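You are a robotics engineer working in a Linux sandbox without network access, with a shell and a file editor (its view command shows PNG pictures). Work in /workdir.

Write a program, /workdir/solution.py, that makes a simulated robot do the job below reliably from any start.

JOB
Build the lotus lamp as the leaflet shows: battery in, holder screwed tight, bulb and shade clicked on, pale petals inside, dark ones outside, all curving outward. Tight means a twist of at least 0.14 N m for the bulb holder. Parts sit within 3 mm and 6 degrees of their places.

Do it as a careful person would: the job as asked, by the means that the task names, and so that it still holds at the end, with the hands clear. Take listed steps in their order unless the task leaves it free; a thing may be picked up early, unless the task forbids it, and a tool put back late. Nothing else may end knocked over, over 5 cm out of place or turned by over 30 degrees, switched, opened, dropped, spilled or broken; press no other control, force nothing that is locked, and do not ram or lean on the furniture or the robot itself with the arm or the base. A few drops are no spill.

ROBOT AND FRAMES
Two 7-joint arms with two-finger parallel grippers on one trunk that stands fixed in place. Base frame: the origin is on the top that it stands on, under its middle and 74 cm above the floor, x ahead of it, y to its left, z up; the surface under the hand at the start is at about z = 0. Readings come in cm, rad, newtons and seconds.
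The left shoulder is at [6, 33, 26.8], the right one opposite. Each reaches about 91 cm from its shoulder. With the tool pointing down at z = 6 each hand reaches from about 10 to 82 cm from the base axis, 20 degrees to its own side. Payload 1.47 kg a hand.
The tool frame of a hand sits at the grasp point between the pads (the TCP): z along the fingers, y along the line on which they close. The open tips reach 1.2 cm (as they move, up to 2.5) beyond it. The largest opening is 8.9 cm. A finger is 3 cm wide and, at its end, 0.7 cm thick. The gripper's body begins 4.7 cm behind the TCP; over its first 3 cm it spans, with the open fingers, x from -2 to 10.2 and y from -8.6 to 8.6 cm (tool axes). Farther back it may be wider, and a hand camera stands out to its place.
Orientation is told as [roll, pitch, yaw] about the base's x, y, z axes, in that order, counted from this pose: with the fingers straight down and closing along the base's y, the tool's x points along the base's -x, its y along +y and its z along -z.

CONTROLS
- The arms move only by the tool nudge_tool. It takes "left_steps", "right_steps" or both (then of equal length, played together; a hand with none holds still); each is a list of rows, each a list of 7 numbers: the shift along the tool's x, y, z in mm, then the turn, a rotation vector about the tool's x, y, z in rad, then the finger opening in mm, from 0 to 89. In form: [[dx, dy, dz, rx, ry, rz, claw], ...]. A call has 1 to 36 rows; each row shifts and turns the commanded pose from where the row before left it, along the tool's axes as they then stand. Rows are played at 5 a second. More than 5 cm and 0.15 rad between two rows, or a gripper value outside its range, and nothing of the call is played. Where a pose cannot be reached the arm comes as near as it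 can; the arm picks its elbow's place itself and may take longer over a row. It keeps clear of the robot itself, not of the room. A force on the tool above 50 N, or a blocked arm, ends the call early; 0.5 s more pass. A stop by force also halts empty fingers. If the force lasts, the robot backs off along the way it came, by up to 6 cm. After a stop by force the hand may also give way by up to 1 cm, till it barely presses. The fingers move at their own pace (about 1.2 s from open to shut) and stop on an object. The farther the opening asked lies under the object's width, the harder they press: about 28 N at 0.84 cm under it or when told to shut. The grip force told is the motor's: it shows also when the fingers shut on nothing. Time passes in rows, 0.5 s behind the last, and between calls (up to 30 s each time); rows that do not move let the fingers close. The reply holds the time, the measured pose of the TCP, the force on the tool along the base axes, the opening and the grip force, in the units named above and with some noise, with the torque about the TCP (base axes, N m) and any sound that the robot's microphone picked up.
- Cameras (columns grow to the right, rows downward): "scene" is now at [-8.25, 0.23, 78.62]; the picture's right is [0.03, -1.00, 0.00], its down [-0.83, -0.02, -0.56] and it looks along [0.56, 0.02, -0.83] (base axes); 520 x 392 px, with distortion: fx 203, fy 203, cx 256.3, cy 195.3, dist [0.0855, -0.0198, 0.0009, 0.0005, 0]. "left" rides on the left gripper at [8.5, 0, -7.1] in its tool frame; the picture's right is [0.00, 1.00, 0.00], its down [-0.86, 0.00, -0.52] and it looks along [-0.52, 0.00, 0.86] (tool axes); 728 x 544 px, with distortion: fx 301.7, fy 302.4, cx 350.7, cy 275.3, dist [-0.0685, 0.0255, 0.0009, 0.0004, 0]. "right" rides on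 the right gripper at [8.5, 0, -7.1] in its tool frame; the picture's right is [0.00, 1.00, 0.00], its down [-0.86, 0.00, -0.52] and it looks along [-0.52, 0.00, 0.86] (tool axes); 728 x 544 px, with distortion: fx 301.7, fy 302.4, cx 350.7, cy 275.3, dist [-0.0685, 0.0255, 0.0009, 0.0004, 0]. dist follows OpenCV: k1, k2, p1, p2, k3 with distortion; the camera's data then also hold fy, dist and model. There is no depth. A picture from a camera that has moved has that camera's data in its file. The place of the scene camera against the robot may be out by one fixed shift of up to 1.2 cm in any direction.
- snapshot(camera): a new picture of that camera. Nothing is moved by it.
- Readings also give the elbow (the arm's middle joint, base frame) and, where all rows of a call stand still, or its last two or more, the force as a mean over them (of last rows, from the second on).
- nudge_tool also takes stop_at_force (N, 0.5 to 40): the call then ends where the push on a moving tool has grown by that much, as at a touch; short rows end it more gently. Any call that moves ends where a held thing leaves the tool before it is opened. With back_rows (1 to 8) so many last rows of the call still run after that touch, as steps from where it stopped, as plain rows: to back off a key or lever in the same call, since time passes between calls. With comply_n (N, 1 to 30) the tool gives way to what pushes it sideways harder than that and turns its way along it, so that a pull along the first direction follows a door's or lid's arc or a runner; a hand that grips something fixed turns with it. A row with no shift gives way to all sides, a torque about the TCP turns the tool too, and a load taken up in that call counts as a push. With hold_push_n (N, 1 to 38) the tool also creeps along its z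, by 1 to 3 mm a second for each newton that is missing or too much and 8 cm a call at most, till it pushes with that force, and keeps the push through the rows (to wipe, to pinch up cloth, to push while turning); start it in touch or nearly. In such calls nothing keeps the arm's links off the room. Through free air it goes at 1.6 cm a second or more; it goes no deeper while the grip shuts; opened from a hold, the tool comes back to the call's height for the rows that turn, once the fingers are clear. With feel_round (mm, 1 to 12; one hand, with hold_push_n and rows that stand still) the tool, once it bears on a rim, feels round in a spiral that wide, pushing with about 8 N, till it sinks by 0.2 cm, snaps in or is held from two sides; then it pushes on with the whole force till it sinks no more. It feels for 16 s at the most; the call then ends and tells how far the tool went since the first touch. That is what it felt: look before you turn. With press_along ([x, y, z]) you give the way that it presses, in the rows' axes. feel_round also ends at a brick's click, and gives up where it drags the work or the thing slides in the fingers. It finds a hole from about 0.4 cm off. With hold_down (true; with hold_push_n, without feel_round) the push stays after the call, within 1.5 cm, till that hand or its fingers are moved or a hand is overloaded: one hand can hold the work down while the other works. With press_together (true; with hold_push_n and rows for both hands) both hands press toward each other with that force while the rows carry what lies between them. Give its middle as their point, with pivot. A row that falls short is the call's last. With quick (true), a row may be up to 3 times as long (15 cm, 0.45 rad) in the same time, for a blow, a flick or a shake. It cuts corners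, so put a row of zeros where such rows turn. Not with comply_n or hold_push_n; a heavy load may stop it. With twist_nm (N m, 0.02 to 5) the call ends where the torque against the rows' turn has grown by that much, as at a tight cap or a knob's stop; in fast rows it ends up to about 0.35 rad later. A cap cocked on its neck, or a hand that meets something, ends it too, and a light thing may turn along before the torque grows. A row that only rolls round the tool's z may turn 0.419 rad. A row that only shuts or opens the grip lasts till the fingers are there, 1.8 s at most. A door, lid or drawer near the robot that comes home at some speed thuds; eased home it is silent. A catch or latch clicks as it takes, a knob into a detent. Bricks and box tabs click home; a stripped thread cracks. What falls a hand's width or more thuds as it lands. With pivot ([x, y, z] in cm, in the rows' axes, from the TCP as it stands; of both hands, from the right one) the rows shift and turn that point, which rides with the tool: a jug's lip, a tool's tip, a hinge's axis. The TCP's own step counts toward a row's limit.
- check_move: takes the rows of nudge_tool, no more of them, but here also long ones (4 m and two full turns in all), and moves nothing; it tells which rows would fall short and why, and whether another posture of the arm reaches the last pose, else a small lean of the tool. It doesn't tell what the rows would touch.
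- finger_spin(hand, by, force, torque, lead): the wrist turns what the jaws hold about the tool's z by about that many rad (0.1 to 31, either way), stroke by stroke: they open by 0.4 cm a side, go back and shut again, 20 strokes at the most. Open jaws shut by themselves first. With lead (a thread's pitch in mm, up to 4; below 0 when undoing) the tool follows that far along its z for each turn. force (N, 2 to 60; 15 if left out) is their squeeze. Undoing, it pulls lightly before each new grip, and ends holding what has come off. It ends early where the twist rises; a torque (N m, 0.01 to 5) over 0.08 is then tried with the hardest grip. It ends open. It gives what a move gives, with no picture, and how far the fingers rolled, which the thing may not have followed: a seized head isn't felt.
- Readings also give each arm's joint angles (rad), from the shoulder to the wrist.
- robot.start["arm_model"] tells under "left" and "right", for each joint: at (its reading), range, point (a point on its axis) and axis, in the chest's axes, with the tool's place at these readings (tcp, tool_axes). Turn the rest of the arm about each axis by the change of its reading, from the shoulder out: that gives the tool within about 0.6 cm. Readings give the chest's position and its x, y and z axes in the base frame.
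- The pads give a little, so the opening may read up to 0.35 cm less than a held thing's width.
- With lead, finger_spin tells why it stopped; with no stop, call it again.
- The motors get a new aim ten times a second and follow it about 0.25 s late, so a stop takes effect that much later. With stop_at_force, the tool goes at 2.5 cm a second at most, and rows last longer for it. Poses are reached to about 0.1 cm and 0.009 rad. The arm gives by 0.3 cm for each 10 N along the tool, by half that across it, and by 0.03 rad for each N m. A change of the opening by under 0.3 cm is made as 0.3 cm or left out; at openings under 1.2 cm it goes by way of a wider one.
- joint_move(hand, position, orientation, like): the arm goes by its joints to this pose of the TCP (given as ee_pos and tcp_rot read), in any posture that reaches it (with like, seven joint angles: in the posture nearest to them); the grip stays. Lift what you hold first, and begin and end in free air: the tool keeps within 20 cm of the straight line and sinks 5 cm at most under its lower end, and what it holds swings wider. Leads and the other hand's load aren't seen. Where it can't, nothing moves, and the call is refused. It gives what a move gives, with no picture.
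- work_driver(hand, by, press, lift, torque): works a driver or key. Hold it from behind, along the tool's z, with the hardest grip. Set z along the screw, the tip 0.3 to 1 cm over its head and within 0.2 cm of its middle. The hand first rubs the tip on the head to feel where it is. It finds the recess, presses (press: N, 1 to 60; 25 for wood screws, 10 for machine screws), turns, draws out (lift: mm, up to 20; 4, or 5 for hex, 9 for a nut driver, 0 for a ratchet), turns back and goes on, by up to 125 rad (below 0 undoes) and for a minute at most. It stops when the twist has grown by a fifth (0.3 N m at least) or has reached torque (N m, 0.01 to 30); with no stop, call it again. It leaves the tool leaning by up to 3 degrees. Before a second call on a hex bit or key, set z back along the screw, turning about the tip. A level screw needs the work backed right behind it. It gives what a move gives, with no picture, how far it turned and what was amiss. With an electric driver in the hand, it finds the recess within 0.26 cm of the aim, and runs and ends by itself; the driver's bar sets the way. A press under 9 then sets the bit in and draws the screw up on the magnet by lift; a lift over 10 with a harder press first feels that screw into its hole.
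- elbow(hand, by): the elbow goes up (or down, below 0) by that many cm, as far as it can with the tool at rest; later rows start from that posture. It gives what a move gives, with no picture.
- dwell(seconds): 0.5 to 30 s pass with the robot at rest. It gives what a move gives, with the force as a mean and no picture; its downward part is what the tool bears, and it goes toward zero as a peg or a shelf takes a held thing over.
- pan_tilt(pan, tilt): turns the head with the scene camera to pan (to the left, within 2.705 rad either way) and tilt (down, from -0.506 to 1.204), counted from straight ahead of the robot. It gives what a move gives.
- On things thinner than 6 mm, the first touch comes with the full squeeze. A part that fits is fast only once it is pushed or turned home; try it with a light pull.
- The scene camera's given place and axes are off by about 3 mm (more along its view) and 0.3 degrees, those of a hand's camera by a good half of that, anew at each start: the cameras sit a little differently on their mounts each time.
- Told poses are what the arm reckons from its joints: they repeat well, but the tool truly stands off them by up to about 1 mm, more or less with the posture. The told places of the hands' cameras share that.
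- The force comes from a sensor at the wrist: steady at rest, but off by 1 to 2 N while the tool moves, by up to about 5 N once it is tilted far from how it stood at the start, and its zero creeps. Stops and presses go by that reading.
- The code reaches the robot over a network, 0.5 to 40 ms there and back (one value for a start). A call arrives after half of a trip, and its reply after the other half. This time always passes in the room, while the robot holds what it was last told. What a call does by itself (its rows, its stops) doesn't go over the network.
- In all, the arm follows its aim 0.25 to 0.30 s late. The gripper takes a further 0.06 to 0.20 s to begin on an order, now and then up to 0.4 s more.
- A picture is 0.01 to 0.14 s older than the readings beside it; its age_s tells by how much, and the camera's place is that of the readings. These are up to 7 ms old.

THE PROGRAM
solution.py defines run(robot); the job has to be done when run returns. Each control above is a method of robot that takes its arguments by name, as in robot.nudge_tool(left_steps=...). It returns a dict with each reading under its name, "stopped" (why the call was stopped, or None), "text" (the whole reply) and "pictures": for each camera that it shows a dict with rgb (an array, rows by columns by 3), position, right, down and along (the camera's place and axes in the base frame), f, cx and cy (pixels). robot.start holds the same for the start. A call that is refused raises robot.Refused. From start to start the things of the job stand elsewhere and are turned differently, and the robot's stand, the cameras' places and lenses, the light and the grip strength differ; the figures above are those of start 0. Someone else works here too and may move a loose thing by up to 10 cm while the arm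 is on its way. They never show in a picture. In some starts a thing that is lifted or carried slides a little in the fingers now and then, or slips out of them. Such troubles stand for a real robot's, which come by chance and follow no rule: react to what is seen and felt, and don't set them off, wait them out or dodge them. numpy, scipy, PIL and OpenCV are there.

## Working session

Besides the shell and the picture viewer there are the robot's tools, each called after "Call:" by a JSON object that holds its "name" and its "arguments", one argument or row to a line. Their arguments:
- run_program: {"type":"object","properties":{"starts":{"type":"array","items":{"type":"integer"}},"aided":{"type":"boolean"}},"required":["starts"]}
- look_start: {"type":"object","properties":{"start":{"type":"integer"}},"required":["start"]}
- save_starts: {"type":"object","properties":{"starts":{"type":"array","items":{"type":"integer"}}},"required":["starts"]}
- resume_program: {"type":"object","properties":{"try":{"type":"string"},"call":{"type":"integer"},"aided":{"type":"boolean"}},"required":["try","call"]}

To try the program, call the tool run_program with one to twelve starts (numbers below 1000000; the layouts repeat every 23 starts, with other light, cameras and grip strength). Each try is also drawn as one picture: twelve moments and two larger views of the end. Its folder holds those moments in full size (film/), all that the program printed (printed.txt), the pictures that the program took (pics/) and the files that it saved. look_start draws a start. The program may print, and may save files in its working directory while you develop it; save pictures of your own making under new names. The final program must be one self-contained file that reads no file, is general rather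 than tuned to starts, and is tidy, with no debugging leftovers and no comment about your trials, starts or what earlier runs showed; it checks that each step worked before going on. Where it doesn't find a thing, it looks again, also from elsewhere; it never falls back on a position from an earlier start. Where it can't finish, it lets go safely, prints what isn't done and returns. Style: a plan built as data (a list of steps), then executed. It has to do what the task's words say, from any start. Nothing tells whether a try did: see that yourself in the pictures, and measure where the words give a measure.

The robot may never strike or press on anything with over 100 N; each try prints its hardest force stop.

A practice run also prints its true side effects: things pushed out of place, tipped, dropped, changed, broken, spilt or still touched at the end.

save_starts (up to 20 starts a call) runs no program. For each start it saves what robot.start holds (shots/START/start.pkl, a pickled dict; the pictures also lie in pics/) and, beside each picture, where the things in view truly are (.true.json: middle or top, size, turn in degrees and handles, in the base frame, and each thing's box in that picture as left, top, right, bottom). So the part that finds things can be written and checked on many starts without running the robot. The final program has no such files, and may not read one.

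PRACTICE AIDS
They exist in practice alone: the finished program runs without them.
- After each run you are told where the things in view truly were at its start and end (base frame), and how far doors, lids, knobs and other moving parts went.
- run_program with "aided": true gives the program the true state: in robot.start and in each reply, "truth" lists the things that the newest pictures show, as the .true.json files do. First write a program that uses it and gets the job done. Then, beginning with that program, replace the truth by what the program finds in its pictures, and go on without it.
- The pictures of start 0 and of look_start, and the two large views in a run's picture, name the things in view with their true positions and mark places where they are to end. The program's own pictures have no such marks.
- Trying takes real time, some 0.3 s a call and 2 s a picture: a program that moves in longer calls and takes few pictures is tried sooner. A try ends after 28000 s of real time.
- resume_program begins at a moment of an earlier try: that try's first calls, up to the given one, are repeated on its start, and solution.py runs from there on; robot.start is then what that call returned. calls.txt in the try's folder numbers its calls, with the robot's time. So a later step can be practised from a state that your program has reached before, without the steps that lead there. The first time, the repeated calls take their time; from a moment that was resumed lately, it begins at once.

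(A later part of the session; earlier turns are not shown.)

```bash
cd /workdir; cat src/45_find.py src/50_bench.py
```

```text
# ---------------------------------------------------------------------------- finding parts

CHANNELS = NAMES + ['vein', 'bright']


class Volume:
    """For each small cell of a block of space, how much it looks like each material in the views."""

    CELL = 0.34

    def __init__(self, views, low, high):
        self.low, self.size = np.r_[low, 0], np.r_[np.ceil(np.subtract(high, low) / self.CELL), 23].astype(int)
        total = np.zeros((*self.size, len(CHANNELS) + 1), np.float32)
        for view in views:
            maps = self.maps(view)
            first, last = (np.clip((view.place[:2] + span - low) / self.CELL, 0, self.size[:2]).astype(int)
                           for span in (-27, 27))
            if (last > first).all():
                cells = np.stack(np.mgrid[first[0]:last[0], first[1]:last[1], :1], -1)[:, :, 0] * self.CELL + self.low
                weight = np.float32(np.linalg.norm(cells - view.place, axis=-1, keepdims=True) / 30) ** -4
                for k in range(self.size[2]):
                    pixels = view.project(cells + k * self.CELL * EZ)
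                    values = np.concatenate([sample(part, pixels) for part in maps], -1)
                    total[first[0]:last[0], first[1]:last[1], k] += weight * values
        self.cover = total[:, :, 6, -1] / 255
        self.cells = np.zeros((*self.size, len(CHANNELS)), np.uint8)
        for k in range(self.size[2]):
            self.cells[:, :, k] = 255 * total[:, :, k, :-1] / np.maximum(total[:, :, k, -1:], 60)

    @staticmethod
    def maps(view):
        """The view's likeness to each channel, and where it is free, in stacks of at most four."""
        colours = view.colours()
        purple = cv2.GaussianBlur(colours[..., 0], (0, 0), 0.8)
        size = int(1.4 * view.lens[0, 0] / max(view.place[2], 12)) | 1
        filled = cv2.morphologyEx(purple, cv2.MORPH_CLOSE, cv2.getStructuringElement(cv2.MORPH_ELLIPSE, (size, size)))
        vein = np.clip(2.5 * (filled - purple) / np.maximum(filled, 0.3) - 0.15, 0, 1) * (filled > 0.35) * (purple > -0.05)
        light = cv2.GaussianBlur(colours[..., 2], (0, 0), 1.5)
        light -= cv2.morphologyEx(light, cv2.MORPH_OPEN, np.ones((4 * size + 1,) * 2))
        bright = likeness(colours, 'steel') * np.clip(6 * light - 0.3, 0, 1)
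        layers = [likeness(colours, name) for name in NAMES] + [vein, bright, np.ones_like(vein)]
        layers = [np.uint8(255 * layer * view.free) for layer in layers]
        return [np.dstack(layers[i:i + 4]) for i in range(0, len(layers), 4)]

    def score(self, pattern, axes, origins):
        """How well the pattern fits, for turns and places that broadcast against each other."""
        offsets = (axes @ pattern.points.T).swapaxes(-1, -2)
        index = np.float32((origins - self.low) / self.CELL + 0.5)[..., None, :] + np.float32(offsets / self.CELL)
        index = np.clip(index.astype(np.int32), 0, self.size - 1)
        return self.cells[index[..., 0], index[..., 1], index[..., 2], pattern.channels] @ pattern.weights / 255


class Pattern:
    """What a kind of part looks like in a volume when it rests in a certain way.

    Each group is a channel, a weight and points in the part's frame.
    """

    def __init__(self, kind, axes, centre, groups, tilts):
        self.kind, self.rest, self.tilts = kind, frame(axes) @ shift(*-centre), tilts
        self.points = carry(self.rest, np.concatenate([points for *_, points in groups]))
        self.channels = np.concatenate([[CHANNELS.index(name)] * len(points) for name, _, points in groups])
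        self.weights = np.float32(np.concatenate([[weight / len(points)] * len(points) for _, weight, points in groups]))
        self.height = -carry(self.rest, kind.shape.points)[:, 2].min()
        self.yaws = np.arange(0, 6.28, 0.175) if any(tilts) else np.zeros(1)

    def seeds(self, volume, count):
        """The best distinct poses on a coarse grid."""
        key = ndimage.maximum_filter(volume.cells[..., self.channels[0]].max(2), 5 - 4 * self.kind.is_petal)
        spots = 2 * volume.CELL * np.argwhere(key[::2, ::2] > 90) + volume.low[:2]
        if not len(spots):
            return []
        origins = np.concatenate([np.c_[spots, np.full(len(spots), self.height + z)] for z in (0.2, 0.9, 1.7, 2.6)])
        turns = spin(self.yaws[:, None] * EZ)
        scores = np.array([volume.score(self, axes, origins) for axes in turns])
        poses = []
        while len(poses) < count and scores.max() > 0.3:
            i, j = np.unravel_index(scores.argmax(), scores.shape)
            poses.append(frame(turns[i], origins[j]))
            near = np.linalg.norm((origins - origins[j])[:, :2], axis=1) < 2.2
            scores[np.ix_(np.cos(self.yaws - self.yaws[i]) > 0.8, near)] = 0
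        return poses

    def climb(self, volume, pose, chance):
        """Improves a seed by drawing poses about it and moving toward the best of them."""
        spread = np.array([0.35, 0.35, 0.5, *self.tilts, 0.09 * any(self.tilts)])
        mean, sigma = np.zeros(6), spread
        for _ in range(9):
            draws = mean + sigma * chance.standard_normal((160, 6))
            scores = volume.score(self, pose[:3, :3] @ spin(draws[:, 3:]), pose[:3, 3] + draws[:, :3])
            best = np.argsort(-scores)[:20]
            mean, sigma = draws[best].mean(0), 0.45 * sigma + 0.6 * draws[best].std(0)
        pose = frame(pose[:3, :3] @ spin(mean[3:]), pose[:3, 3] + mean[:3])
        return Thing(self.kind, pose @ self.rest, float(scores[best].mean()))


def petal_patterns(kind):
    shape = kind.shape

    def blade(shares, across, beyond=0.0):
        widths = shape.half_width * np.interp(shares, shape.STATIONS, shape.WIDTHS)
        return [shape.section(share)[:3, 3] + x * (width + beyond) * EX for share, width in zip(shares, widths) for x in across]

    sides = blade(np.linspace(0.06, 0.9, 11), (-0.8, 0.8)) + blade(np.linspace(0.15, 0.75, 5), (-0.5, 0.5))
    groups = [(shape.material, 0.7, sides + blade([0.96], [0])),
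              (shape.material, -0.45, blade(np.linspace(0.06, 1, 11), (-1, 1), 0.4) + blade([1.06], [0])),
              ('vein', 0.5, blade(np.linspace(0.4, 0.8, 9), [0])), ('vein', -0.3, sides[22:]),
              ('tab', 0.4, lattice((-0.5, 0.5, 2), (0, 0, 1), (0.3, 2.1, 4))),
              ('tab', -0.25, np.r_[lattice((-1.25, 1.25, 2), (0, 0, 1), (0.2, 1.8, 3)), [(0, 0, -0.5)]])]
    chord = shape.section(1)[:3, 3]
    return [Pattern(kind, spin(np.pi / 2 * EY) @ aim(chord, side * EY)[:3, :3].T, shape.section(0.45)[:3, 3], groups, (0.2, 0.1))
            for side in (-1, 1)]


def round_patterns(kind, key):
    """Patterns of a round part that lies, stands or stands on its head; key is its most telling material."""
    shape, patterns = kind.shape, []
    for tilt in (np.pi / 2,) if shape is BULB else (np.pi / 2, 0, np.pi):
        axes = spin(tilt * EY)
        up = shape.normals @ axes[2]
        rim = (np.abs(up) < 0.25) & (np.linalg.norm(shape.normals, axis=1) > 0.5)
        groups = []
        for name in [key] + [name for name in NAMES if name != key]:
            faces, weight = (shape.materials == NAMES.index(name)) & (up > -0.05), 0.8 if name == key else 0.4
            if faces.any():
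                channel = 'bright' if name == 'white' else name
                groups.append((channel, weight, shape.centres[faces] - 0.1 * shape.normals[faces]))
                groups.append((channel, -0.7 * weight, (shape.centres + 0.7 * shape.normals)[rim]))
        patterns.append(Pattern(kind, axes, shape.middle, groups, (0, 0.06 * np.sin(tilt).round())))
    return patterns


PATTERNS = (petal_patterns(PALE_KIND) + petal_patterns(DARK_KIND) + round_patterns(BATTERY_KIND, 'blue')
            + round_patterns(HOLDER_KIND, 'black') + round_patterns(BULB_KIND, 'flame') + round_patterns(SHADE_KIND, 'white'))


def best_views(views, thing, count=4):
    """The nearest views that show the thing."""
    points = thing.points[::5]
    shown = [np.mean(sample(view.free, view.project(points))) for view in views]
    order = np.argsort([np.linalg.norm(view.place - thing.middle) / (share + 1e-3) for view, share in zip(views, shown)])
    return [views[i] for i in order if shown[i] > 0.3][:count]


def filled(thing, views):
    """The share of the thing that the views show, and how much of that has its materials' colours."""
    fits, area = [np.zeros(5)], 1
    for view in views:
        image = paint(view, thing.kind.shape, thing.pose)[0][::2, ::2]
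        rows, columns = np.nonzero(image * view.free[::2, ::2])
        fits.append(likeness(view.colours(2.0 * np.c_[columns, rows]), image[rows, columns] - 1))
        area += np.count_nonzero(image)
    fits = np.concatenate(fits)
    return len(fits) / area, float(fits.mean())


def settle(thing, views, reaches=(7, 5, 3, 2, 2), play=(1.5, 0.4)):
    """The thing, moved onto its outline in the views."""
    place, tilt, roll = play[0], play[1], play[1]
    if not thing.kind.is_petal:
        tilt, roll = 0.02 if abs(thing.pose[2, 2]) > 0.98 else tilt, 0.01
    return Thing(thing.kind, *refine(thing.kind.shape, thing.pose, views, reaches, (place, place, place, tilt, tilt, roll)))


def fit_in_hand(thing, views, play):
    """The thing, moved onto its outline in views that are placed in the tool frame. Round parts stay between the pads."""
    shape, pose, (place, tilt) = thing.kind.shape, thing.pose, play
    play = (place, place, place, tilt, tilt, tilt)
    if not thing.kind.is_petal:
        along = pose[:3, 2] * (1, 0, 1)
        pose, play = aim(along, np.cross(EY, along), pose[:3, 3] * (1, 0, 1)), (place, 0.02, place, 0.005, tilt, 0.005)
    fits = [Thing(thing.kind, *refine(shape, pose, views, (12, 8, 5, 3, 2, 2) if place > 0.2 else (4, 3, 2), play))]
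    pads, across = shift(z=1.6), pose[:3, 0] * np.sign(pose[1, 0])
    if thing.kind.is_petal and 0.7 < across[1] < 0.99:
        squared = pads @ frame(spin(np.cross(across, EY))) @ inverse(pads) @ pose
        fits.append(Thing(thing.kind, *refine(shape, squared, views, (12, 8, 5, 3, 2, 2), play)))
    if strongest(fits).support < 0.5 and place > 0.2:
        slips = [pads @ turn(EY, angle) @ inverse(pads) for angle in (-0.5, -0.3, -0.15, 0.15, 0.3, 0.5)]
        slips += [shift(x, 0, z) for x, z in ((0.9, 0), (-0.9, 0), (0, 0.9), (0, -0.9))]
        fits += [Thing(thing.kind, *refine(shape, slip @ pose, views, (14, 8, 5, 3, 2, 2), play)) for slip in slips]
    best = strongest(fits)
    return best if best.support > fits[0].support + 0.03 else fits[0]


def overlap(a, b):
    """The share of a that lies under or over b, and by how much b is higher there."""
    ours, theirs = a.points, b.points
    gap, nearest = cKDTree(theirs[:, :2]).query(ours[:, :2], distance_upper_bound=0.4)
    near = np.isfinite(gap)
    return near.mean(), np.mean(theirs[nearest[near], 2] - ours[near, 2]) if near.any() else 0.0


def covering(thing, others):
    """The things that lie on this one."""
    pairs = [(other, *overlap(thing, other)) for other in others
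             if other is not thing and np.linalg.norm((other.middle - thing.middle)[:2]) < 13]
    return [other for other, share, rise in pairs if share > 0.02 and 0 < rise < 4]


def standing_petals(views, base):
    """The petals that stand in the stands."""
    found = []
    for stand, kind, angle in itertools.product(STANDS, (PALE_KIND, DARK_KIND), (0, np.pi)):
        thing = Thing(kind, base @ stand @ turn(EZ, angle) @ shift(z=-1.95))
        near = best_views(views, thing, 5)
        if len(near) > 1 and filled(thing, near)[1] > 0.62:
            fit = settle(thing, near, (5, 3, 2, 2), (0.2, 0.06))
            if fit.support > 0.42 and filled(fit, near)[1] > 0.7:
                found.append(fit)
    return found


def plausible(thing, base):
    """Whether the thing rests above the table and before the leaflet."""
    x, y, z = carry(inverse(base), thing.points).T
    in_leaflet = (x + 15.2 + 0.577 * z < -0.8) & (np.abs(y) < 21)
    return z.min() > -0.7 and not in_leaflet.any()


def alike(a, b):
    """Whether two things are guesses at the same part."""
    parallel = not a.kind.is_petal or abs(a.pose[:3, 2] @ b.pose[:3, 2]) > 0.7
    return a.kind is b.kind and parallel and np.linalg.norm(a.middle - b.middle) < 2


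def end_for_end(thing):
    centre = shift(*thing.kind.shape.middle)
    return Thing(thing.kind, thing.pose @ centre @ turn(EX, np.pi) @ inverse(centre), thing.support)


def strongest(things):
    return max(things, key=lambda thing: thing.support)


def confirm(guesses, views, base):
    """The best fit from these guesses at one part; None if the views don't bear it out."""
    near = best_views(views, guesses[0])
    share, fill = filled(guesses[0], near)
    if len(near) < 2 or share < 0.25 or fill < 0.4:
        return None
    fits = [settle(guess, near) for guess in guesses]
    if not guesses[0].kind.is_petal:
        lying = [fit for fit in fits if abs(fit.pose[2, 2]) < 0.5]
        fits += [settle(end_for_end(fit), near, (12, 8, 5, 3, 2, 2)) for fit in lying]
    fit = settle(strongest(fits), near, (5, 3, 2))
    good = fit.support > (0.42 if fit.kind.is_petal else 0.3) and filled(fit, near)[1] > 0.58
    if fit.kind is BATTERY_KIND and fit.pose[2, 2] < -0.9:
        fit = end_for_end(fit)
    return fit if good and plausible(fit, base) else None


def guess(kind, volume, least):
    """Poses in which the volume looks like a part of this kind, best first."""
    chance = np.random.default_rng(0)
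    guesses = [pattern.climb(volume, seed, chance) for pattern in PATTERNS if pattern.kind is kind
               for seed in pattern.seeds(volume, 12 if kind.is_petal else 5)]
    return sorted((thing for thing in guesses if thing.support > least), key=lambda thing: -thing.support)


def detect(views, base, corners, wanted, fitted, known):
    """The loose parts that the views show between two corners, up to the number wanted of each kind.

    The known parts are tried as guesses too. Petals that others cover are found in a second round.
    """
    views = [view.behind(fitted) for view in views]
    found = standing_petals(views, base)
    views = [view.behind(found) for view in views]
    for least in (0.9, 0.3):
        kinds = [kind for kind in KINDS[::-1] if sum(thing.kind is kind for thing in found) < wanted[kind]]
        volume = kinds and Volume(views, *corners)
        for kind in kinds:
            guesses = guess(kind, volume, least if kind.is_petal else 0.3) + [thing for thing in known if thing.kind is kind]
            guesses, fits = [thing for thing in guesses if plausible(thing, base)], []
            while guesses:
                rivals = [thing for thing in guesses if alike(thing, guesses[0])]
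                guesses = [thing for thing in guesses if thing not in rivals]
                fit = confirm([thing for i, thing in enumerate(rivals) if i < 3 or thing in known], views, base)
                if fit and kind.is_petal:
                    views = [view.behind([fit]) for view in views]
                fits += [fit] if fit else []
            found += fits if kind.is_petal or not fits else [strongest(fits)]
    return found


# ---------------------------------------------------------------------------- what is on the table

class Bench:
    """What is known of the table: the lamp's base, the loose parts and the parts that are fitted."""

    def __init__(self, body):
        self.body, self.arms = body, list(body.arms.values())
        self.base, self.loose, self.fitted = None, [], []
        self.surveyed, self.fresh = False, False      # fresh: nothing was touched since the last stock was taken

    def arm_for(self, spot):
        return self.body.arms['left' if spot[1] > 0 else 'right']

    def floor(self, points):
        """The height of the board or the table under the points."""
        x, y, _ = carry(inverse(self.base), points).T
        return np.where((x > -15.8) & (x < 19.7) & (np.abs(y) < 41.3), BOARD_TOP, 0.0)

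    def solids(self, without=None):
        """Points on all that stands or lies on the table."""
        things = [thing.points for thing in self.loose + self.fitted if thing is not without]
        return np.concatenate([carry(self.base, FIXTURES)] + things)

    def update(self):
        """Tells the arms what to keep clear of."""
        blanket = lattice((28, 66, 20), (-48, 48, 49), (3.5, 0, 1))
        if not self.surveyed:
            blanket[np.abs(blanket[:, 1] - self.base[1, 3]) > 17, 2] = 13
        self.body.obstacles = cKDTree(np.r_[self.solids(), blanket])
        self.body.corner = carry(self.base, ROOM_CORNER)
        self.body.board = carry(self.base, BOARD)

    def keep_high(self):
        """Keeps the arms high up and their elbows in, while nothing is known of the room."""
        self.body.obstacles = cKDTree(lattice((10, 66, 29), (-48, 48, 49), (16, 0, 1)))
        self.body.corner = np.array([-16, -54, 1.0])

    def locate(self):
        """Finds the lamp's base and, by looking at it, how each hand camera sits and how it renders colours."""
        pictures = self.body.robot.start['pictures']
        base = find_base([View(pictures[arm.name]) for arm in self.arms])
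        for y in (8, -8, 22, -22):
            if base is None:
                self.keep_high()
                arm = self.arm_for((0, y))
                view = arm.watch((45, y, 40), (45, y, 0))
                base = view and find_base([view])
        if base is None:
            raise Trouble("the lamp's base is not to be seen")
        self.base = base
        self.update()
        bases, top = [], carry(self.base, SOCKET_TOP * EZ)
        for arm in self.arms:
            arm.other.rest()
            views = [arm.watch(top + 20 * EZ - 5 * heading(angle), top, [angle + np.pi / 2])
                     for angle in arm.side * np.array([1.6, np.pi, -1.6])]
            base, arm.mount = calibrate(self.base, [view for view in views if view])
            bases.append(base)
        self.base = blend(*bases, 0.5)
        for arm, base in zip(self.arms, bases):
            arm.offset = (self.base - base)[:3, 3]
            arm.target = shift(*arm.offset) @ arm.target

    def follow_base(self, view):
        """Corrects the base's place, since the board creeps when a part is pressed home."""
        view = view.behind(self.fitted)
        if len(RIMS.edges(view, RIMS, self.base)[0]) > 40:
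            base, support = fit_base(self.base, [view], 0.2)
            if support > 0.45:
                for thing in self.fitted:
                    thing.pose = base @ inverse(self.base) @ thing.pose
                self.base = base

    def take_stock(self, views, centre, span, margin):
        """Notes the loose parts that the views show within the span about the centre.

        Those that were known near the rim of that field, or outside of it, are kept.
        """
        def inside(thing):
            return (np.abs(thing.middle[:2] - centre) < np.subtract(span, margin)).all()

        kept = [thing for thing in self.loose if not inside(thing)]
        placed = kept + self.fitted + [arm.held for arm in self.arms if arm.held]
        wanted = {kind: kind.count - sum(thing.kind is kind for thing in placed) for kind in KINDS}
        found = detect([view for view in views if view], self.base, (centre - span, centre + span), wanted, self.fitted,
                       [thing for thing in self.loose if inside(thing)])
        self.loose = found + [thing for thing in kept if not any(alike(thing, other) for other in found)]
        self.fresh = self.surveyed = True
        self.update()

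    def survey(self, height=30, aside=0):
        """Looks over the whole board and its surroundings, from above."""
        views = []
        for arm in self.arms[::-1]:
            arm.other.rest()
            rows = ((-7, (9, 25, 39)), (3, (33, 17, 0)), (13, (9, 25, 39)))
            for x, y in [(x, y + aside) for x, columns in rows for y in columns if y or arm.side < 0]:
                eye, spot = carry(self.base, [(x, arm.side * y, height), (1.3 * x - 1, arm.side * y, 0)])
                views.append(arm.watch(eye, spot, (-2.2, -np.pi / 2, -0.9)))
        self.take_stock(views, self.base[:2, 3] + (-1, 0), np.array([26, 55 + aside]), 0)

    def search(self, spot):
        """Looks afresh at the surroundings of the spot."""
        arm = self.arm_for(spot)
        arm = arm.other if arm.held else arm
        arm.other.rest()
        middle = np.r_[np.clip(spot[:2] - self.base[:2, 3], (-8, -42), (12, 42)) + self.base[:2, 3], 0]
        views = [arm.watch(middle + (x, y, 31), (spot[0] + x / 2, spot[1] + y / 2, 0))
                 for x, y in ((-5, -7), (5, -7), (5, 7), (-5, 7))]
        self.take_stock(views, spot[:2], np.array([19, 19]), 8)

    def release(self, arm):
        """Opens the hand a little and returns the part, which is then loose."""
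        thing = Thing(arm.held.kind, arm.pose @ arm.held.pose)
        self.loose.append(thing)
        self.fresh, arm.held = False, None
        arm.grip(arm.width + 1.2)
        self.update()
        return thing

    def before(self, view, thing):
        """The view without the tall parts that stand before the thing."""
        top, distance = thing.points[:, 2].max(), np.linalg.norm(thing.middle - view.place)
        return view.behind([other for other in self.loose + self.fitted if other is not thing
                            and other.points[:, 2].max() > top + 1
                            and np.linalg.norm(other.points - view.place, axis=1).min() < distance - 1])

    def surprising(self, view, spot):
        """Whether the view shows a petal near the spot that isn't known to be there."""
        ground = spot + lattice((-7, 7, 29), (-7, 7, 29), (0, 0, 1))
        x, y, _ = carry(inverse(self.base), ground).T
        pixels = view.project(ground)
        purple = (view.colours(pixels)[:, 0] > 0.35) & (sample(view.behind(self.loose + self.fitted).free, pixels) > 0)
        purple &= (np.abs(y) < 51) & ((x > -16) | (np.abs(y) > 27))
        return ndimage.binary_erosion(purple.reshape(29, 29), np.ones((3, 3))).sum() > 3
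```

```bash
cd /workdir; cat src/60_hands.py src/70_plan.py
```

```text
# ---------------------------------------------------------------------------- getting a part in hand

class Fetcher:
    """Gets parts off the table and into the grasp that they are fitted with."""

    def __init__(self, bench):
        self.bench, self.failures = bench, []

    def fetch(self, home):
        """Returns the arm that holds a part by its end, of the kind that belongs in this place."""
        kind = home.kind
        arm = next((arm for arm in self.bench.arms if arm.held), None)
        if arm and arm.held.kind is not kind:
            self.put_down(arm)
            arm = None
        if not arm:
            self.make_way(home)
            arm = self.pick_one(kind)
        return arm if arm.grasp.by_end else self.hand_over(arm)

    def make_way(self, home):
        """Sets aside the loose parts of other kinds that lie where a part is to be fitted."""
        column = cKDTree(home.points[:, :2])
        for thing in list(self.bench.loose):
            high = thing.points[thing.points[:, 2] > 4.2, :2]
            if thing.kind is not home.kind and thing in self.bench.loose and column.query(high)[0].min(initial=9) < 0.5:
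                choice = self.choose([thing], False)
                if choice:
                    self.put_down(self.pick(*choice))

    def pick_one(self, kind):
        """Picks up the handiest part of the kind; what is in the way of them all is first set aside."""
        for _ in range(4):
            things = [thing for thing in self.bench.loose if thing.kind is kind]
            if not things:
                raise Missing(f'no {kind.name} is to be seen')
            choice = self.choose([thing for thing in things if not covering(thing, self.bench.loose)], True)
            if choice:
                return self.pick(*choice)
            covers = [cover for thing in things for cover in covering(thing, self.bench.loose)]
            covers += [upper for cover in covers for upper in covering(cover, self.bench.loose)]
            neighbours = [other for other in self.bench.loose for thing in things
                          if other is not thing and cKDTree(thing.points).query(other.points)[0].min() < 2.5]
            for group in (covers, neighbours, things):
                choice = choice or self.choose([thing for thing in group if not covering(thing, self.bench.loose)], False)
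            choice = choice or self.choose(covers, False)
            if not choice:
                break
            self.put_down(self.pick(*choice))
        raise Missing(f'no {kind.name} can be grasped')

    def choose(self, things, to_fit):
        """The best arm, thing and grasp; None if there is none. Things near the lamp go first, before it grows over them."""
        bench, scored = self.bench, []
        for rank, thing in enumerate(sorted(set(things), key=lambda thing: np.linalg.norm((thing.middle - bench.base[:3, 3])[:2]))):
            grasps = rank_grasps(thing, bench.solids(thing), bench.floor)
            grasps = (grasp for grasp in grasps[:30] + grasps[30::max(1, len(grasps) // 60)] if grasp.by_end or not to_fit
                      or next(second_grasps(thing.kind, grasp), None) is not None)
            grasps = list(grasps)
            failed = [sum(apart(grasp.pose, pose)[0] < 1.5 for pose in self.failures) for grasp in grasps]
            for arm in bench.arms:
                if grasps and arm.side * thing.middle[1] > -22:
                    strains = arm.postures([grasp.pose for grasp in grasps])[1].min(1)
                    scored += [(grasp.merit - 0.4 * strain - 0.6 * misses - 0.05 * rank + 0.01 * min(arm.side * thing.middle[1], 10),
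                                arm, thing, grasp) for grasp, strain, misses in zip(grasps, strains, failed) if np.isfinite(strain)]
            scored.sort(key=lambda entry: -entry[0])
            if scored and scored[0][0] > 1.2:
                choice = self.first_in_reach(scored)
                if choice:
                    return choice
                scored = []
        return self.first_in_reach(scored)

    def first_in_reach(self, scored):
        for _, arm, thing, grasp in scored[:6] + scored[6:80:5]:
            arm.other.rest()
            if arm.way(self.hover(grasp), [grasp.pose]) is not None:
                return arm, thing, grasp
        return None

    def hover(self, grasp):
        """The pose behind the grasp in which the open hand is clear of everything."""
        solids = self.bench.solids()
        solids = solids[(solids[:, 2] > 5) & (np.linalg.norm(solids - grasp.pose[:3, 3], axis=1) < 35)]
        poses = [grasp.pose @ shift(z=-back) for back in (11, 14, 17)]
        return next((pose for pose in poses
                     if box_gaps(hand_boxes(FULL_OPEN), carry(inverse(pose), solids)).min(initial=9) > 1.5), poses[-1])

    def pick(self, arm, thing, grasp):
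        """Takes the thing, looking at it twice on the way down, and lifts it."""
        bench, hold, views = self.bench, grasp.hold, []
        arm.travel(self.hover(grasp), [grasp.pose], FULL_OPEN)
        for reaches in ((12, 8, 5, 3, 2, 2), (7, 5, 3, 2, 2)):
            if views:
                arm.grip(grasp.opening)
                self.approach(arm, thing.pose @ inverse(hold) @ shift(z=-4.5), thing)
            view = arm.look()
            views.append(bench.before(view, thing))
            seen = settle(thing, views, reaches, (0.4, 0.1))
            if seen.support < 0.3 or filled(seen, views[-1:])[1] < 0.5 or np.linalg.norm(seen.middle - thing.middle) > 1.3:
                self.failures.append(grasp.pose)
                raise Changed(f'the {thing.kind.name} is not where it was', thing.middle)
            thing.pose = seen.pose
            if len(views) == 1 and not bench.fresh and bench.surprising(view, thing.middle):
                raise Changed(f'something has come to lie near the {thing.kind.name}', thing.middle)
        goal = thing.pose @ inverse(hold)
        room = headroom(goal @ shift(z=tip_reach(grasp.width)), grasp.width, grasp.opening, bench.floor)
        goal = shift(z=np.clip(0.05 - room, 0, 0.3)) @ goal
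        bench.fresh = False
        arm.slide(goal @ shift(z=-3.5), must=True)
        short = arm.feel(goal, 4)
        if short > 0.7 or not self.squeeze(arm, thing.kind, grasp.width):
            self.failures.append(grasp.pose)
            raise Changed(f'the {thing.kind.name} was missed', thing.middle)
        hold = inverse(arm.pose) @ thing.pose if short else hold
        bench.loose.remove(thing)
        bench.update()
        arm.held, arm.grasp = Thing(thing.kind, hold), grasp
        lifted = shift(z=3.5 if grasp.by_end else 2) @ arm.target
        arm.slide(lifted, step=0.7)
        arm.slide(lifted @ shift(z=-8))
        arm.check()
        return arm

    @staticmethod
    def approach(arm, goal, thing):
        if arm.slide(goal):
            raise Changed(f'something is in the way to the {thing.kind.name}', thing.middle)

    @staticmethod
    def squeeze(arm, kind, width):
        """Shuts the fingers on a part of this width, no harder than it bears; whether they hold it."""
        arm.grip(max(width - kind.squeeze, 0.15))
        if arm.grip_force < 6 and width > 1:
            arm.grip(arm.opening - 0.31)
        return arm.holds and -0.55 < arm.width - width < 0.45

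    def hand_over(self, giver):
        """Passes the part to the other hand, which takes it by its end."""
        taker, kind = giver.other, giver.held.kind
        taker.rest()
        meeting, ends = self.meeting(giver, list(second_grasps(kind, giver.grasp)))
        giver.travel(meeting)
        view = giver.look()
        giver.measure([view])
        goals = [giver.pose @ giver.held.pose @ end for end in ends]
        best = next((i for i, goal in enumerate(goals) if taker.way(goal @ shift(z=-7), [goal]) is not None), None)
        if best is None:
            raise Trouble(f'the {taker.name} hand finds no way to the {kind.name}')
        taker.travel(goals[best] @ shift(z=-7), [goals[best]], kind.width + 1.6)
        giver.measure([view, taker.look()])
        part = giver.pose @ giver.held.pose
        goal = part @ ends[best]
        taker.slide(goal @ shift(z=-4.3), must=True)
        if taker.feel(goal, 4, 0.6) > 1.0 or not self.squeeze(taker, kind, kind.width):
            raise Trouble(f'the {taker.name} hand missed the {kind.name}')
        giver.grip(giver.grasp.width + 1.5)
        taker.held, taker.grasp = Thing(kind, inverse(taker.pose) @ part), Grasp(goal, inverse(ends[best]), kind.width, True)
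        giver.held = None
        giver.slide(giver.target @ shift(z=-3))
        giver.slide(giver.target @ shift(z=-5), opening=FULL_OPEN)
        taker.measure([giver.look(), taker.look()])
        giver.rest()
        return taker

    def meeting(self, giver, ends):
        """Where the giver holds out the part, and the other hand's end grasps there, the handiest first."""
        hold, kind = giver.held.pose, giver.held.kind
        if not ends:
            raise Trouble(f'the {kind.name} is not held so that it can be passed on')
        tips = hold @ kind.tips
        offer = inverse(aim(-tips[:3, 2], EZ, tips[:3, 3]))
        options = list(itertools.product((17, 12), (0.55, 0.8), (0, 0.6, -0.6)))
        poses = [aim((0, -giver.side * np.cos(rise), np.sin(rise)), -EZ, carry(self.bench.base, (0, giver.side * y, 22)))
                 @ turn(EZ, roll) @ offer for y, rise, roll in options]
        costs = giver.other.postures([pose @ hold @ end for pose in poses for end in ends])[1].min(1).reshape(len(poses), -1)
        costs += [0 if kind.is_petal else 8 * abs((hold @ end)[1, 1]) for end in ends]
        best = giver.choose(poses, costs.min(1) + [abs(roll) - 0.1 * y for y, _, roll in options], 8)
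        if best is None:
            raise Trouble(f'the hands find no place to pass the {kind.name}')
        return poses[best], [ends[i] for i in np.argsort(costs[best])[:4]]

    def put_down(self, arm):
        """Lays the part on a free spot of the board."""
        bench, thing = self.bench, arm.held
        level = frame(arm.grasp.pose[:3, :3])
        if arm.grasp.by_end:
            level = frame(FINGERS_DOWN) @ turn(EX, 0.8 * np.sign(thing.pose[1, 1]) * thing.kind.is_petal)
        fingers = lattice((-1.5, 1.5, 3), (-arm.width / 2 - 2, arm.width / 2 + 2, 9), (tip_reach(arm.width), 0, 1))
        solids = bench.solids()
        taken = cKDTree(solids[:, :2])
        spots = carry(bench.base, lattice((-10, 16, 14), (-40, 40, 41), (BOARD_TOP, 0, 1)))
        goals, costs = [], []
        for yaw in np.arange(0, 6.2, np.pi / 6):
            pose = turn(EZ, yaw) @ level
            points = carry(pose, np.r_[thing.points[::4], fingers])
            origin = np.r_[carry(pose, thing.middle)[:2], points[:, 2].min()]
            placed = spots[:, None] + points - origin
            room = taken.query(placed[..., :2], distance_upper_bound=3)[0].min(1).clip(max=3)
            room -= 3 * (bench.floor(placed.reshape(-1, 3)).reshape(len(spots), -1).min(1) < BOARD_TOP)
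            from_lamp = np.linalg.norm(spots - bench.base[:3, 3], axis=1)
            cost = 0.03 * np.linalg.norm(spots - arm.pose[:3, 3], axis=1) - 3 * room - 0.4 * from_lamp.clip(max=21)
            for i in np.argsort(cost)[:2]:
                goals.append(shift(*spots[i] - origin) @ pose)
                costs.append(cost[i])
        arm.other.rest()
        best = arm.choose([shift(z=12) @ goal for goal in goals], np.array(costs), 8)
        if best is None:
            raise Trouble(f'there is no place to put the {thing.kind.name} down')
        arm.travel(shift(z=12) @ goals[best], [goals[best]])
        arm.slide(shift(z=4) @ goals[best])
        arm.feel(goals[best], 3)
        spot = bench.release(arm).middle
        arm.slide(arm.target @ shift(z=-6), shift(z=6) @ arm.target @ shift(z=-6))
        bench.search(spot)


# ---------------------------------------------------------------------------- the plan

@dataclass(eq=False)
class Step:
    """One part to fit. Heights are counted from its seat."""
    title: str
    kind: Kind
    seat: np.ndarray          # the part's pose when it is home, in the frame of the lamp's base
    rim: float                # the height at which it meets its place
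    rest: float               # the height down to which it is lowered
    finish: str               # what is then done to it
    standoff: float = 0.0     # how far outside of its place it comes down, to pass the parts that are there


PLAN = [Step('battery in', BATTERY_KIND, shift(z=2.9), 2.3, 0.6, 'drop_in'),
        Step('holder screwed tight', HOLDER_KIND, shift(z=4.05), 2.3, 0.64, 'screw'),
        Step('bulb clicked on', BULB_KIND, shift(z=7.15), 0.8, 0.1, 'click'),
        Step('shade clicked on', SHADE_KIND, shift(z=7.0), 1.0, 0.1, 'click')]
PLAN += [Step(f'{kind.name} in socket {k + 1}', kind, SOCKETS[kind.shape][k] @ shift(z=-1.78), 1.78, 0.0, 'leave', standoff)
         for kind, standoff in ((PALE_KIND, 0.0), (DARK_KIND, 2.0)) for k in (0, 2, 4, 6, 1, 3, 5, 7)]

ATTEMPTS = 7
TIGHT = 0.2                   # N m
CLICK_FORCES = (10, 16, 20, 24, 28, 32)


class Builder:
    """Carries out the plan's steps and checks each."""

    def __init__(self, robot):
        self.body = Body(robot)
        self.bench = Bench(self.body)
        self.fetcher = Fetcher(self.bench)
        self.done = {}

    def carry_out(self, step):
        """Tries the step until it has worked; whether it has."""
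        trouble = None
        for attempt in range(ATTEMPTS):
            try:
                if trouble:
                    self.recover(trouble, attempt)
                arm = self.fetcher.fetch(Thing(step.kind, self.bench.base @ step.seat))
                self.lower(arm, step, self.bring(arm, step))
                self.note_fitted(step, getattr(self, step.finish)(arm, step))
                return True
            except Trouble as error:
                trouble = error
                print(f'{step.title}: {trouble}')
        return False

    def note_fitted(self, step, thing):
        self.bench.loose.remove(thing)
        thing.pose = self.bench.base @ step.seat
        self.bench.fitted.append(thing)
        self.bench.update()
        self.done[step] = thing

    def stand_back(self):
        """Takes the hands back from what they are at, and returns the spots where a part was lost."""
        spots = []
        for arm in self.bench.arms:
            arm.target = arm.pose
            if arm.held and not arm.holds:
                arm.held = None
                spots.append(arm.pose[:3, 3])
        for arm in sorted(self.bench.arms, key=lambda arm: bool(arm.held)):
            if not arm.held and arm.holds:
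                arm.grip(arm.width + 1.2)
            if arm.room(arm.joints[None])[0] < 1.5:
                arm.slide(arm.pose @ shift(z=-8), step=1.5)
        return spots

    def recover(self, trouble, attempt):
        """Gets the hands clear and finds out afresh what the trouble has put in doubt."""
        for spot in self.stand_back() + ([trouble.spot] if isinstance(trouble, Changed) else []):
            self.bench.search(spot)
        if isinstance(trouble, Missing):
            self.bench.survey(30 + 3 * (attempt % 2), 2 * attempt - 2)
        for arm in self.bench.arms:
            if arm.held and attempt % 3 == 0:
                self.fetcher.put_down(arm)
            elif arm.held and arm.grasp.by_end:
                self.show(arm)

    def show(self, arm):
        """Has the other hand's camera see how the part sits in the hand."""
        arm.other.rest()
        axes = np.diag([1.0, 1.0, 1.0])
        spot = carry(self.bench.base, (0, 12 * arm.side, 20))
        goals = [frame(axes, spot) @ turn(EZ, yaw) @ inverse(arm.held.pose) for yaw in (0, np.pi, 0.5, -0.5, 2.6, -2.6)]
        best = arm.choose(goals)
        if best is not None:
            arm.travel(goals[best])
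        middle, views = carry(arm.pose, arm.held.middle), [arm.look()]
        for side in ((0, 1), (0.5, 0.85), (-0.5, 0.85)):
            if len(views) < 2:
                view = arm.other.watch(middle + (19 * side[0], -19 * side[1] * arm.side, 9), middle, (0, np.pi))
                views += [view] if view else []
        arm.measure(views)

    def tool_over(self, arm, seat, height, standoff=0.0):
        return self.bench.base @ seat @ shift(0, standoff, height) @ inverse(arm.held.pose)

    def bring(self, arm, step):
        """Carries the part to just over its place; returns the seat, turned as suits the arm."""
        bench = self.bench
        seats = [step.seat @ turn(EZ, angle) for angle in ([0] if step.kind.is_petal else np.arange(0, 6.2, 0.5))]
        top = max([thing.points[:, 2].max() for thing in bench.fitted] + [6])
        high = top + 2 - step.seat[2, 3]
        for _ in range(3):
            arm.other.rest()
            goals = [self.tool_over(arm, seat, high, step.standoff) for seat in seats]
            best = arm.choose(goals)
            if best is None:
                raise Trouble(f'the {arm.name} hand finds no way to the lamp')
            seat = seats[best]
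            arm.travel(goals[best], [self.tool_over(arm, seat, 0)])
            if arm.slipped(arm.look()):
                self.show(arm)
                continue
            near = step.rim + 1.2
            arm.slide(self.tool_over(arm, seat, near, step.standoff), self.tool_over(arm, seat, near), step=2, must=True)
            view = arm.look()
            if not arm.slipped(view):
                bench.follow_base(view.behind([Thing(step.kind, arm.pose @ arm.held.pose)]))
                return seat
            arm.slide(self.tool_over(arm, seat, near, step.standoff), goals[best], step=2, must=True)
            self.show(arm)
        raise Trouble(f'the {step.kind.name} keeps sliding in the fingers')

    def lower(self, arm, step, seat):
        """Lets the part down into its place, feeling round for it if it lands on the rim."""
        def height():
            arm.check()
            return (inverse(self.bench.base @ seat) @ arm.pose @ arm.held.pose)[2, 3] - step.rest

        near = self.tool_over(arm, seat, step.rim + 1.2)
        arm.slide(self.tool_over(arm, seat, step.rim + 0.6))
        arm.feel(self.tool_over(arm, seat, step.rest - 0.25), 4, 4)
        if height() > 0.35:
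            arm.push(8, 3, feel_round=4, press_along=(-arm.pose[2, :3]).tolist())
        if height() > 0.35:
            arm.slide(shift(z=1) @ arm.pose, near, near @ shift(z=0), step=1)
            top = shift(z=11) @ self.tool_over(arm, seat, step.rim + 1.2, step.standoff)
            arm.slide(self.tool_over(arm, seat, step.rim + 1.2, step.standoff), top, step=2)
            raise Trouble(f'the {step.kind.name} does not go in')

    def touch(self, arm, step, forces=()):
        """Sets the shut fingertips on the part and presses till it clicks; returns how far above its seat it then is."""
        top = self.bench.base @ step.seat @ shift(z=step.kind.shape.points[:, 2].max())
        on_top = aim(-EZ, arm.pose[:3, 0], top[:3, 3]) @ shift(z=-tip_reach(0))
        above = shift(z=step.rim + 1.2) @ on_top
        arm.slide(shift(z=above[2, 3] - arm.target[2, 3]) @ arm.target, above, step=1.5, must=True)
        arm.grip(0)
        arm.feel(shift(z=-0.6) @ on_top, 3, 1.6)
        height, snaps = arm.pose[2, 3] - on_top[2, 3], self.body.snaps
        for force in forces if -0.45 < height < 0.45 else ():
            arm.push(force, 8)
            if self.body.snaps > snaps:
                break
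        arm.slide(shift(z=1.5) @ arm.target, step=0.4)
        arm.slide(shift(z=6) @ on_top, opening=FULL_OPEN)
        return height

    def expect_seated(self, step, thing, height):
        if not -0.45 < height < 0.35:
            thing.pose = shift(z=max(height, 0)) @ self.bench.base @ step.seat
            raise Changed(f'the {step.kind.name} is not at its height', thing.middle)

    def drop_in(self, arm, step):
        thing = self.bench.release(arm)
        self.expect_seated(step, thing, self.touch(arm, step))
        return thing

    def screw(self, arm, step):
        thing = self.bench.release(arm)
        spins = (self.body.call('finger_spin', hand=arm.name, by=11, force=25, torque=TIGHT, lead=2) for _ in range(4))
        tight = any('torque asked' in str(reply['stopped']) for reply in spins)
        arm.target, arm.opening = arm.pose, arm.width
        height = self.touch(arm, step)
        self.expect_seated(step, thing, height)
        if not tight:
            raise Changed('the holder does not come tight', thing.middle)
        return thing

    def click(self, arm, step):
        snaps = self.body.snaps
        thing = self.bench.release(arm)
        self.expect_seated(step, thing, self.touch(arm, step, CLICK_FORCES))
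        if self.body.snaps == snaps:
            raise Changed(f'the {step.kind.name} does not click', thing.middle)
        return thing

    def leave(self, arm, step):
        thing = self.bench.release(arm)
        arm.slide(arm.target @ shift(z=-5), step=1.5)
        arm.slide(shift(z=4) @ arm.target, opening=FULL_OPEN)
        if not self.in_place(step, [arm.look()]):
            raise Changed(f'the {step.kind.name} does not stand in its socket', thing.middle)
        return thing

    def in_place(self, step, views):
        home = Thing(step.kind, self.bench.base @ step.seat)
        seen = settle(home, views, (10, 6, 4, 2, 2), (0.2, 0.05))
        return seen.support > 0.25 and filled(seen, views)[1] > 0.5 and np.linalg.norm(seen.middle - home.middle) < 0.8

    def stand_down(self):
        """Leaves the hands empty and clear of the lamp."""
        self.stand_back()
        for arm in self.bench.arms:
            if arm.held:
                self.fetcher.put_down(arm)
            arm.rest()


def run(robot):
    builder = Builder(robot)
    try:
        builder.bench.locate()
        builder.bench.survey()
        for step in PLAN:
            if not builder.carry_out(step):
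                break
        builder.stand_down()
    except Trouble as trouble:
        print(trouble)
    left = [step.title for step in PLAN if step not in builder.done]
    print(f'Not done: {", ".join(left)}.' if left else 'The lamp is built.')
```

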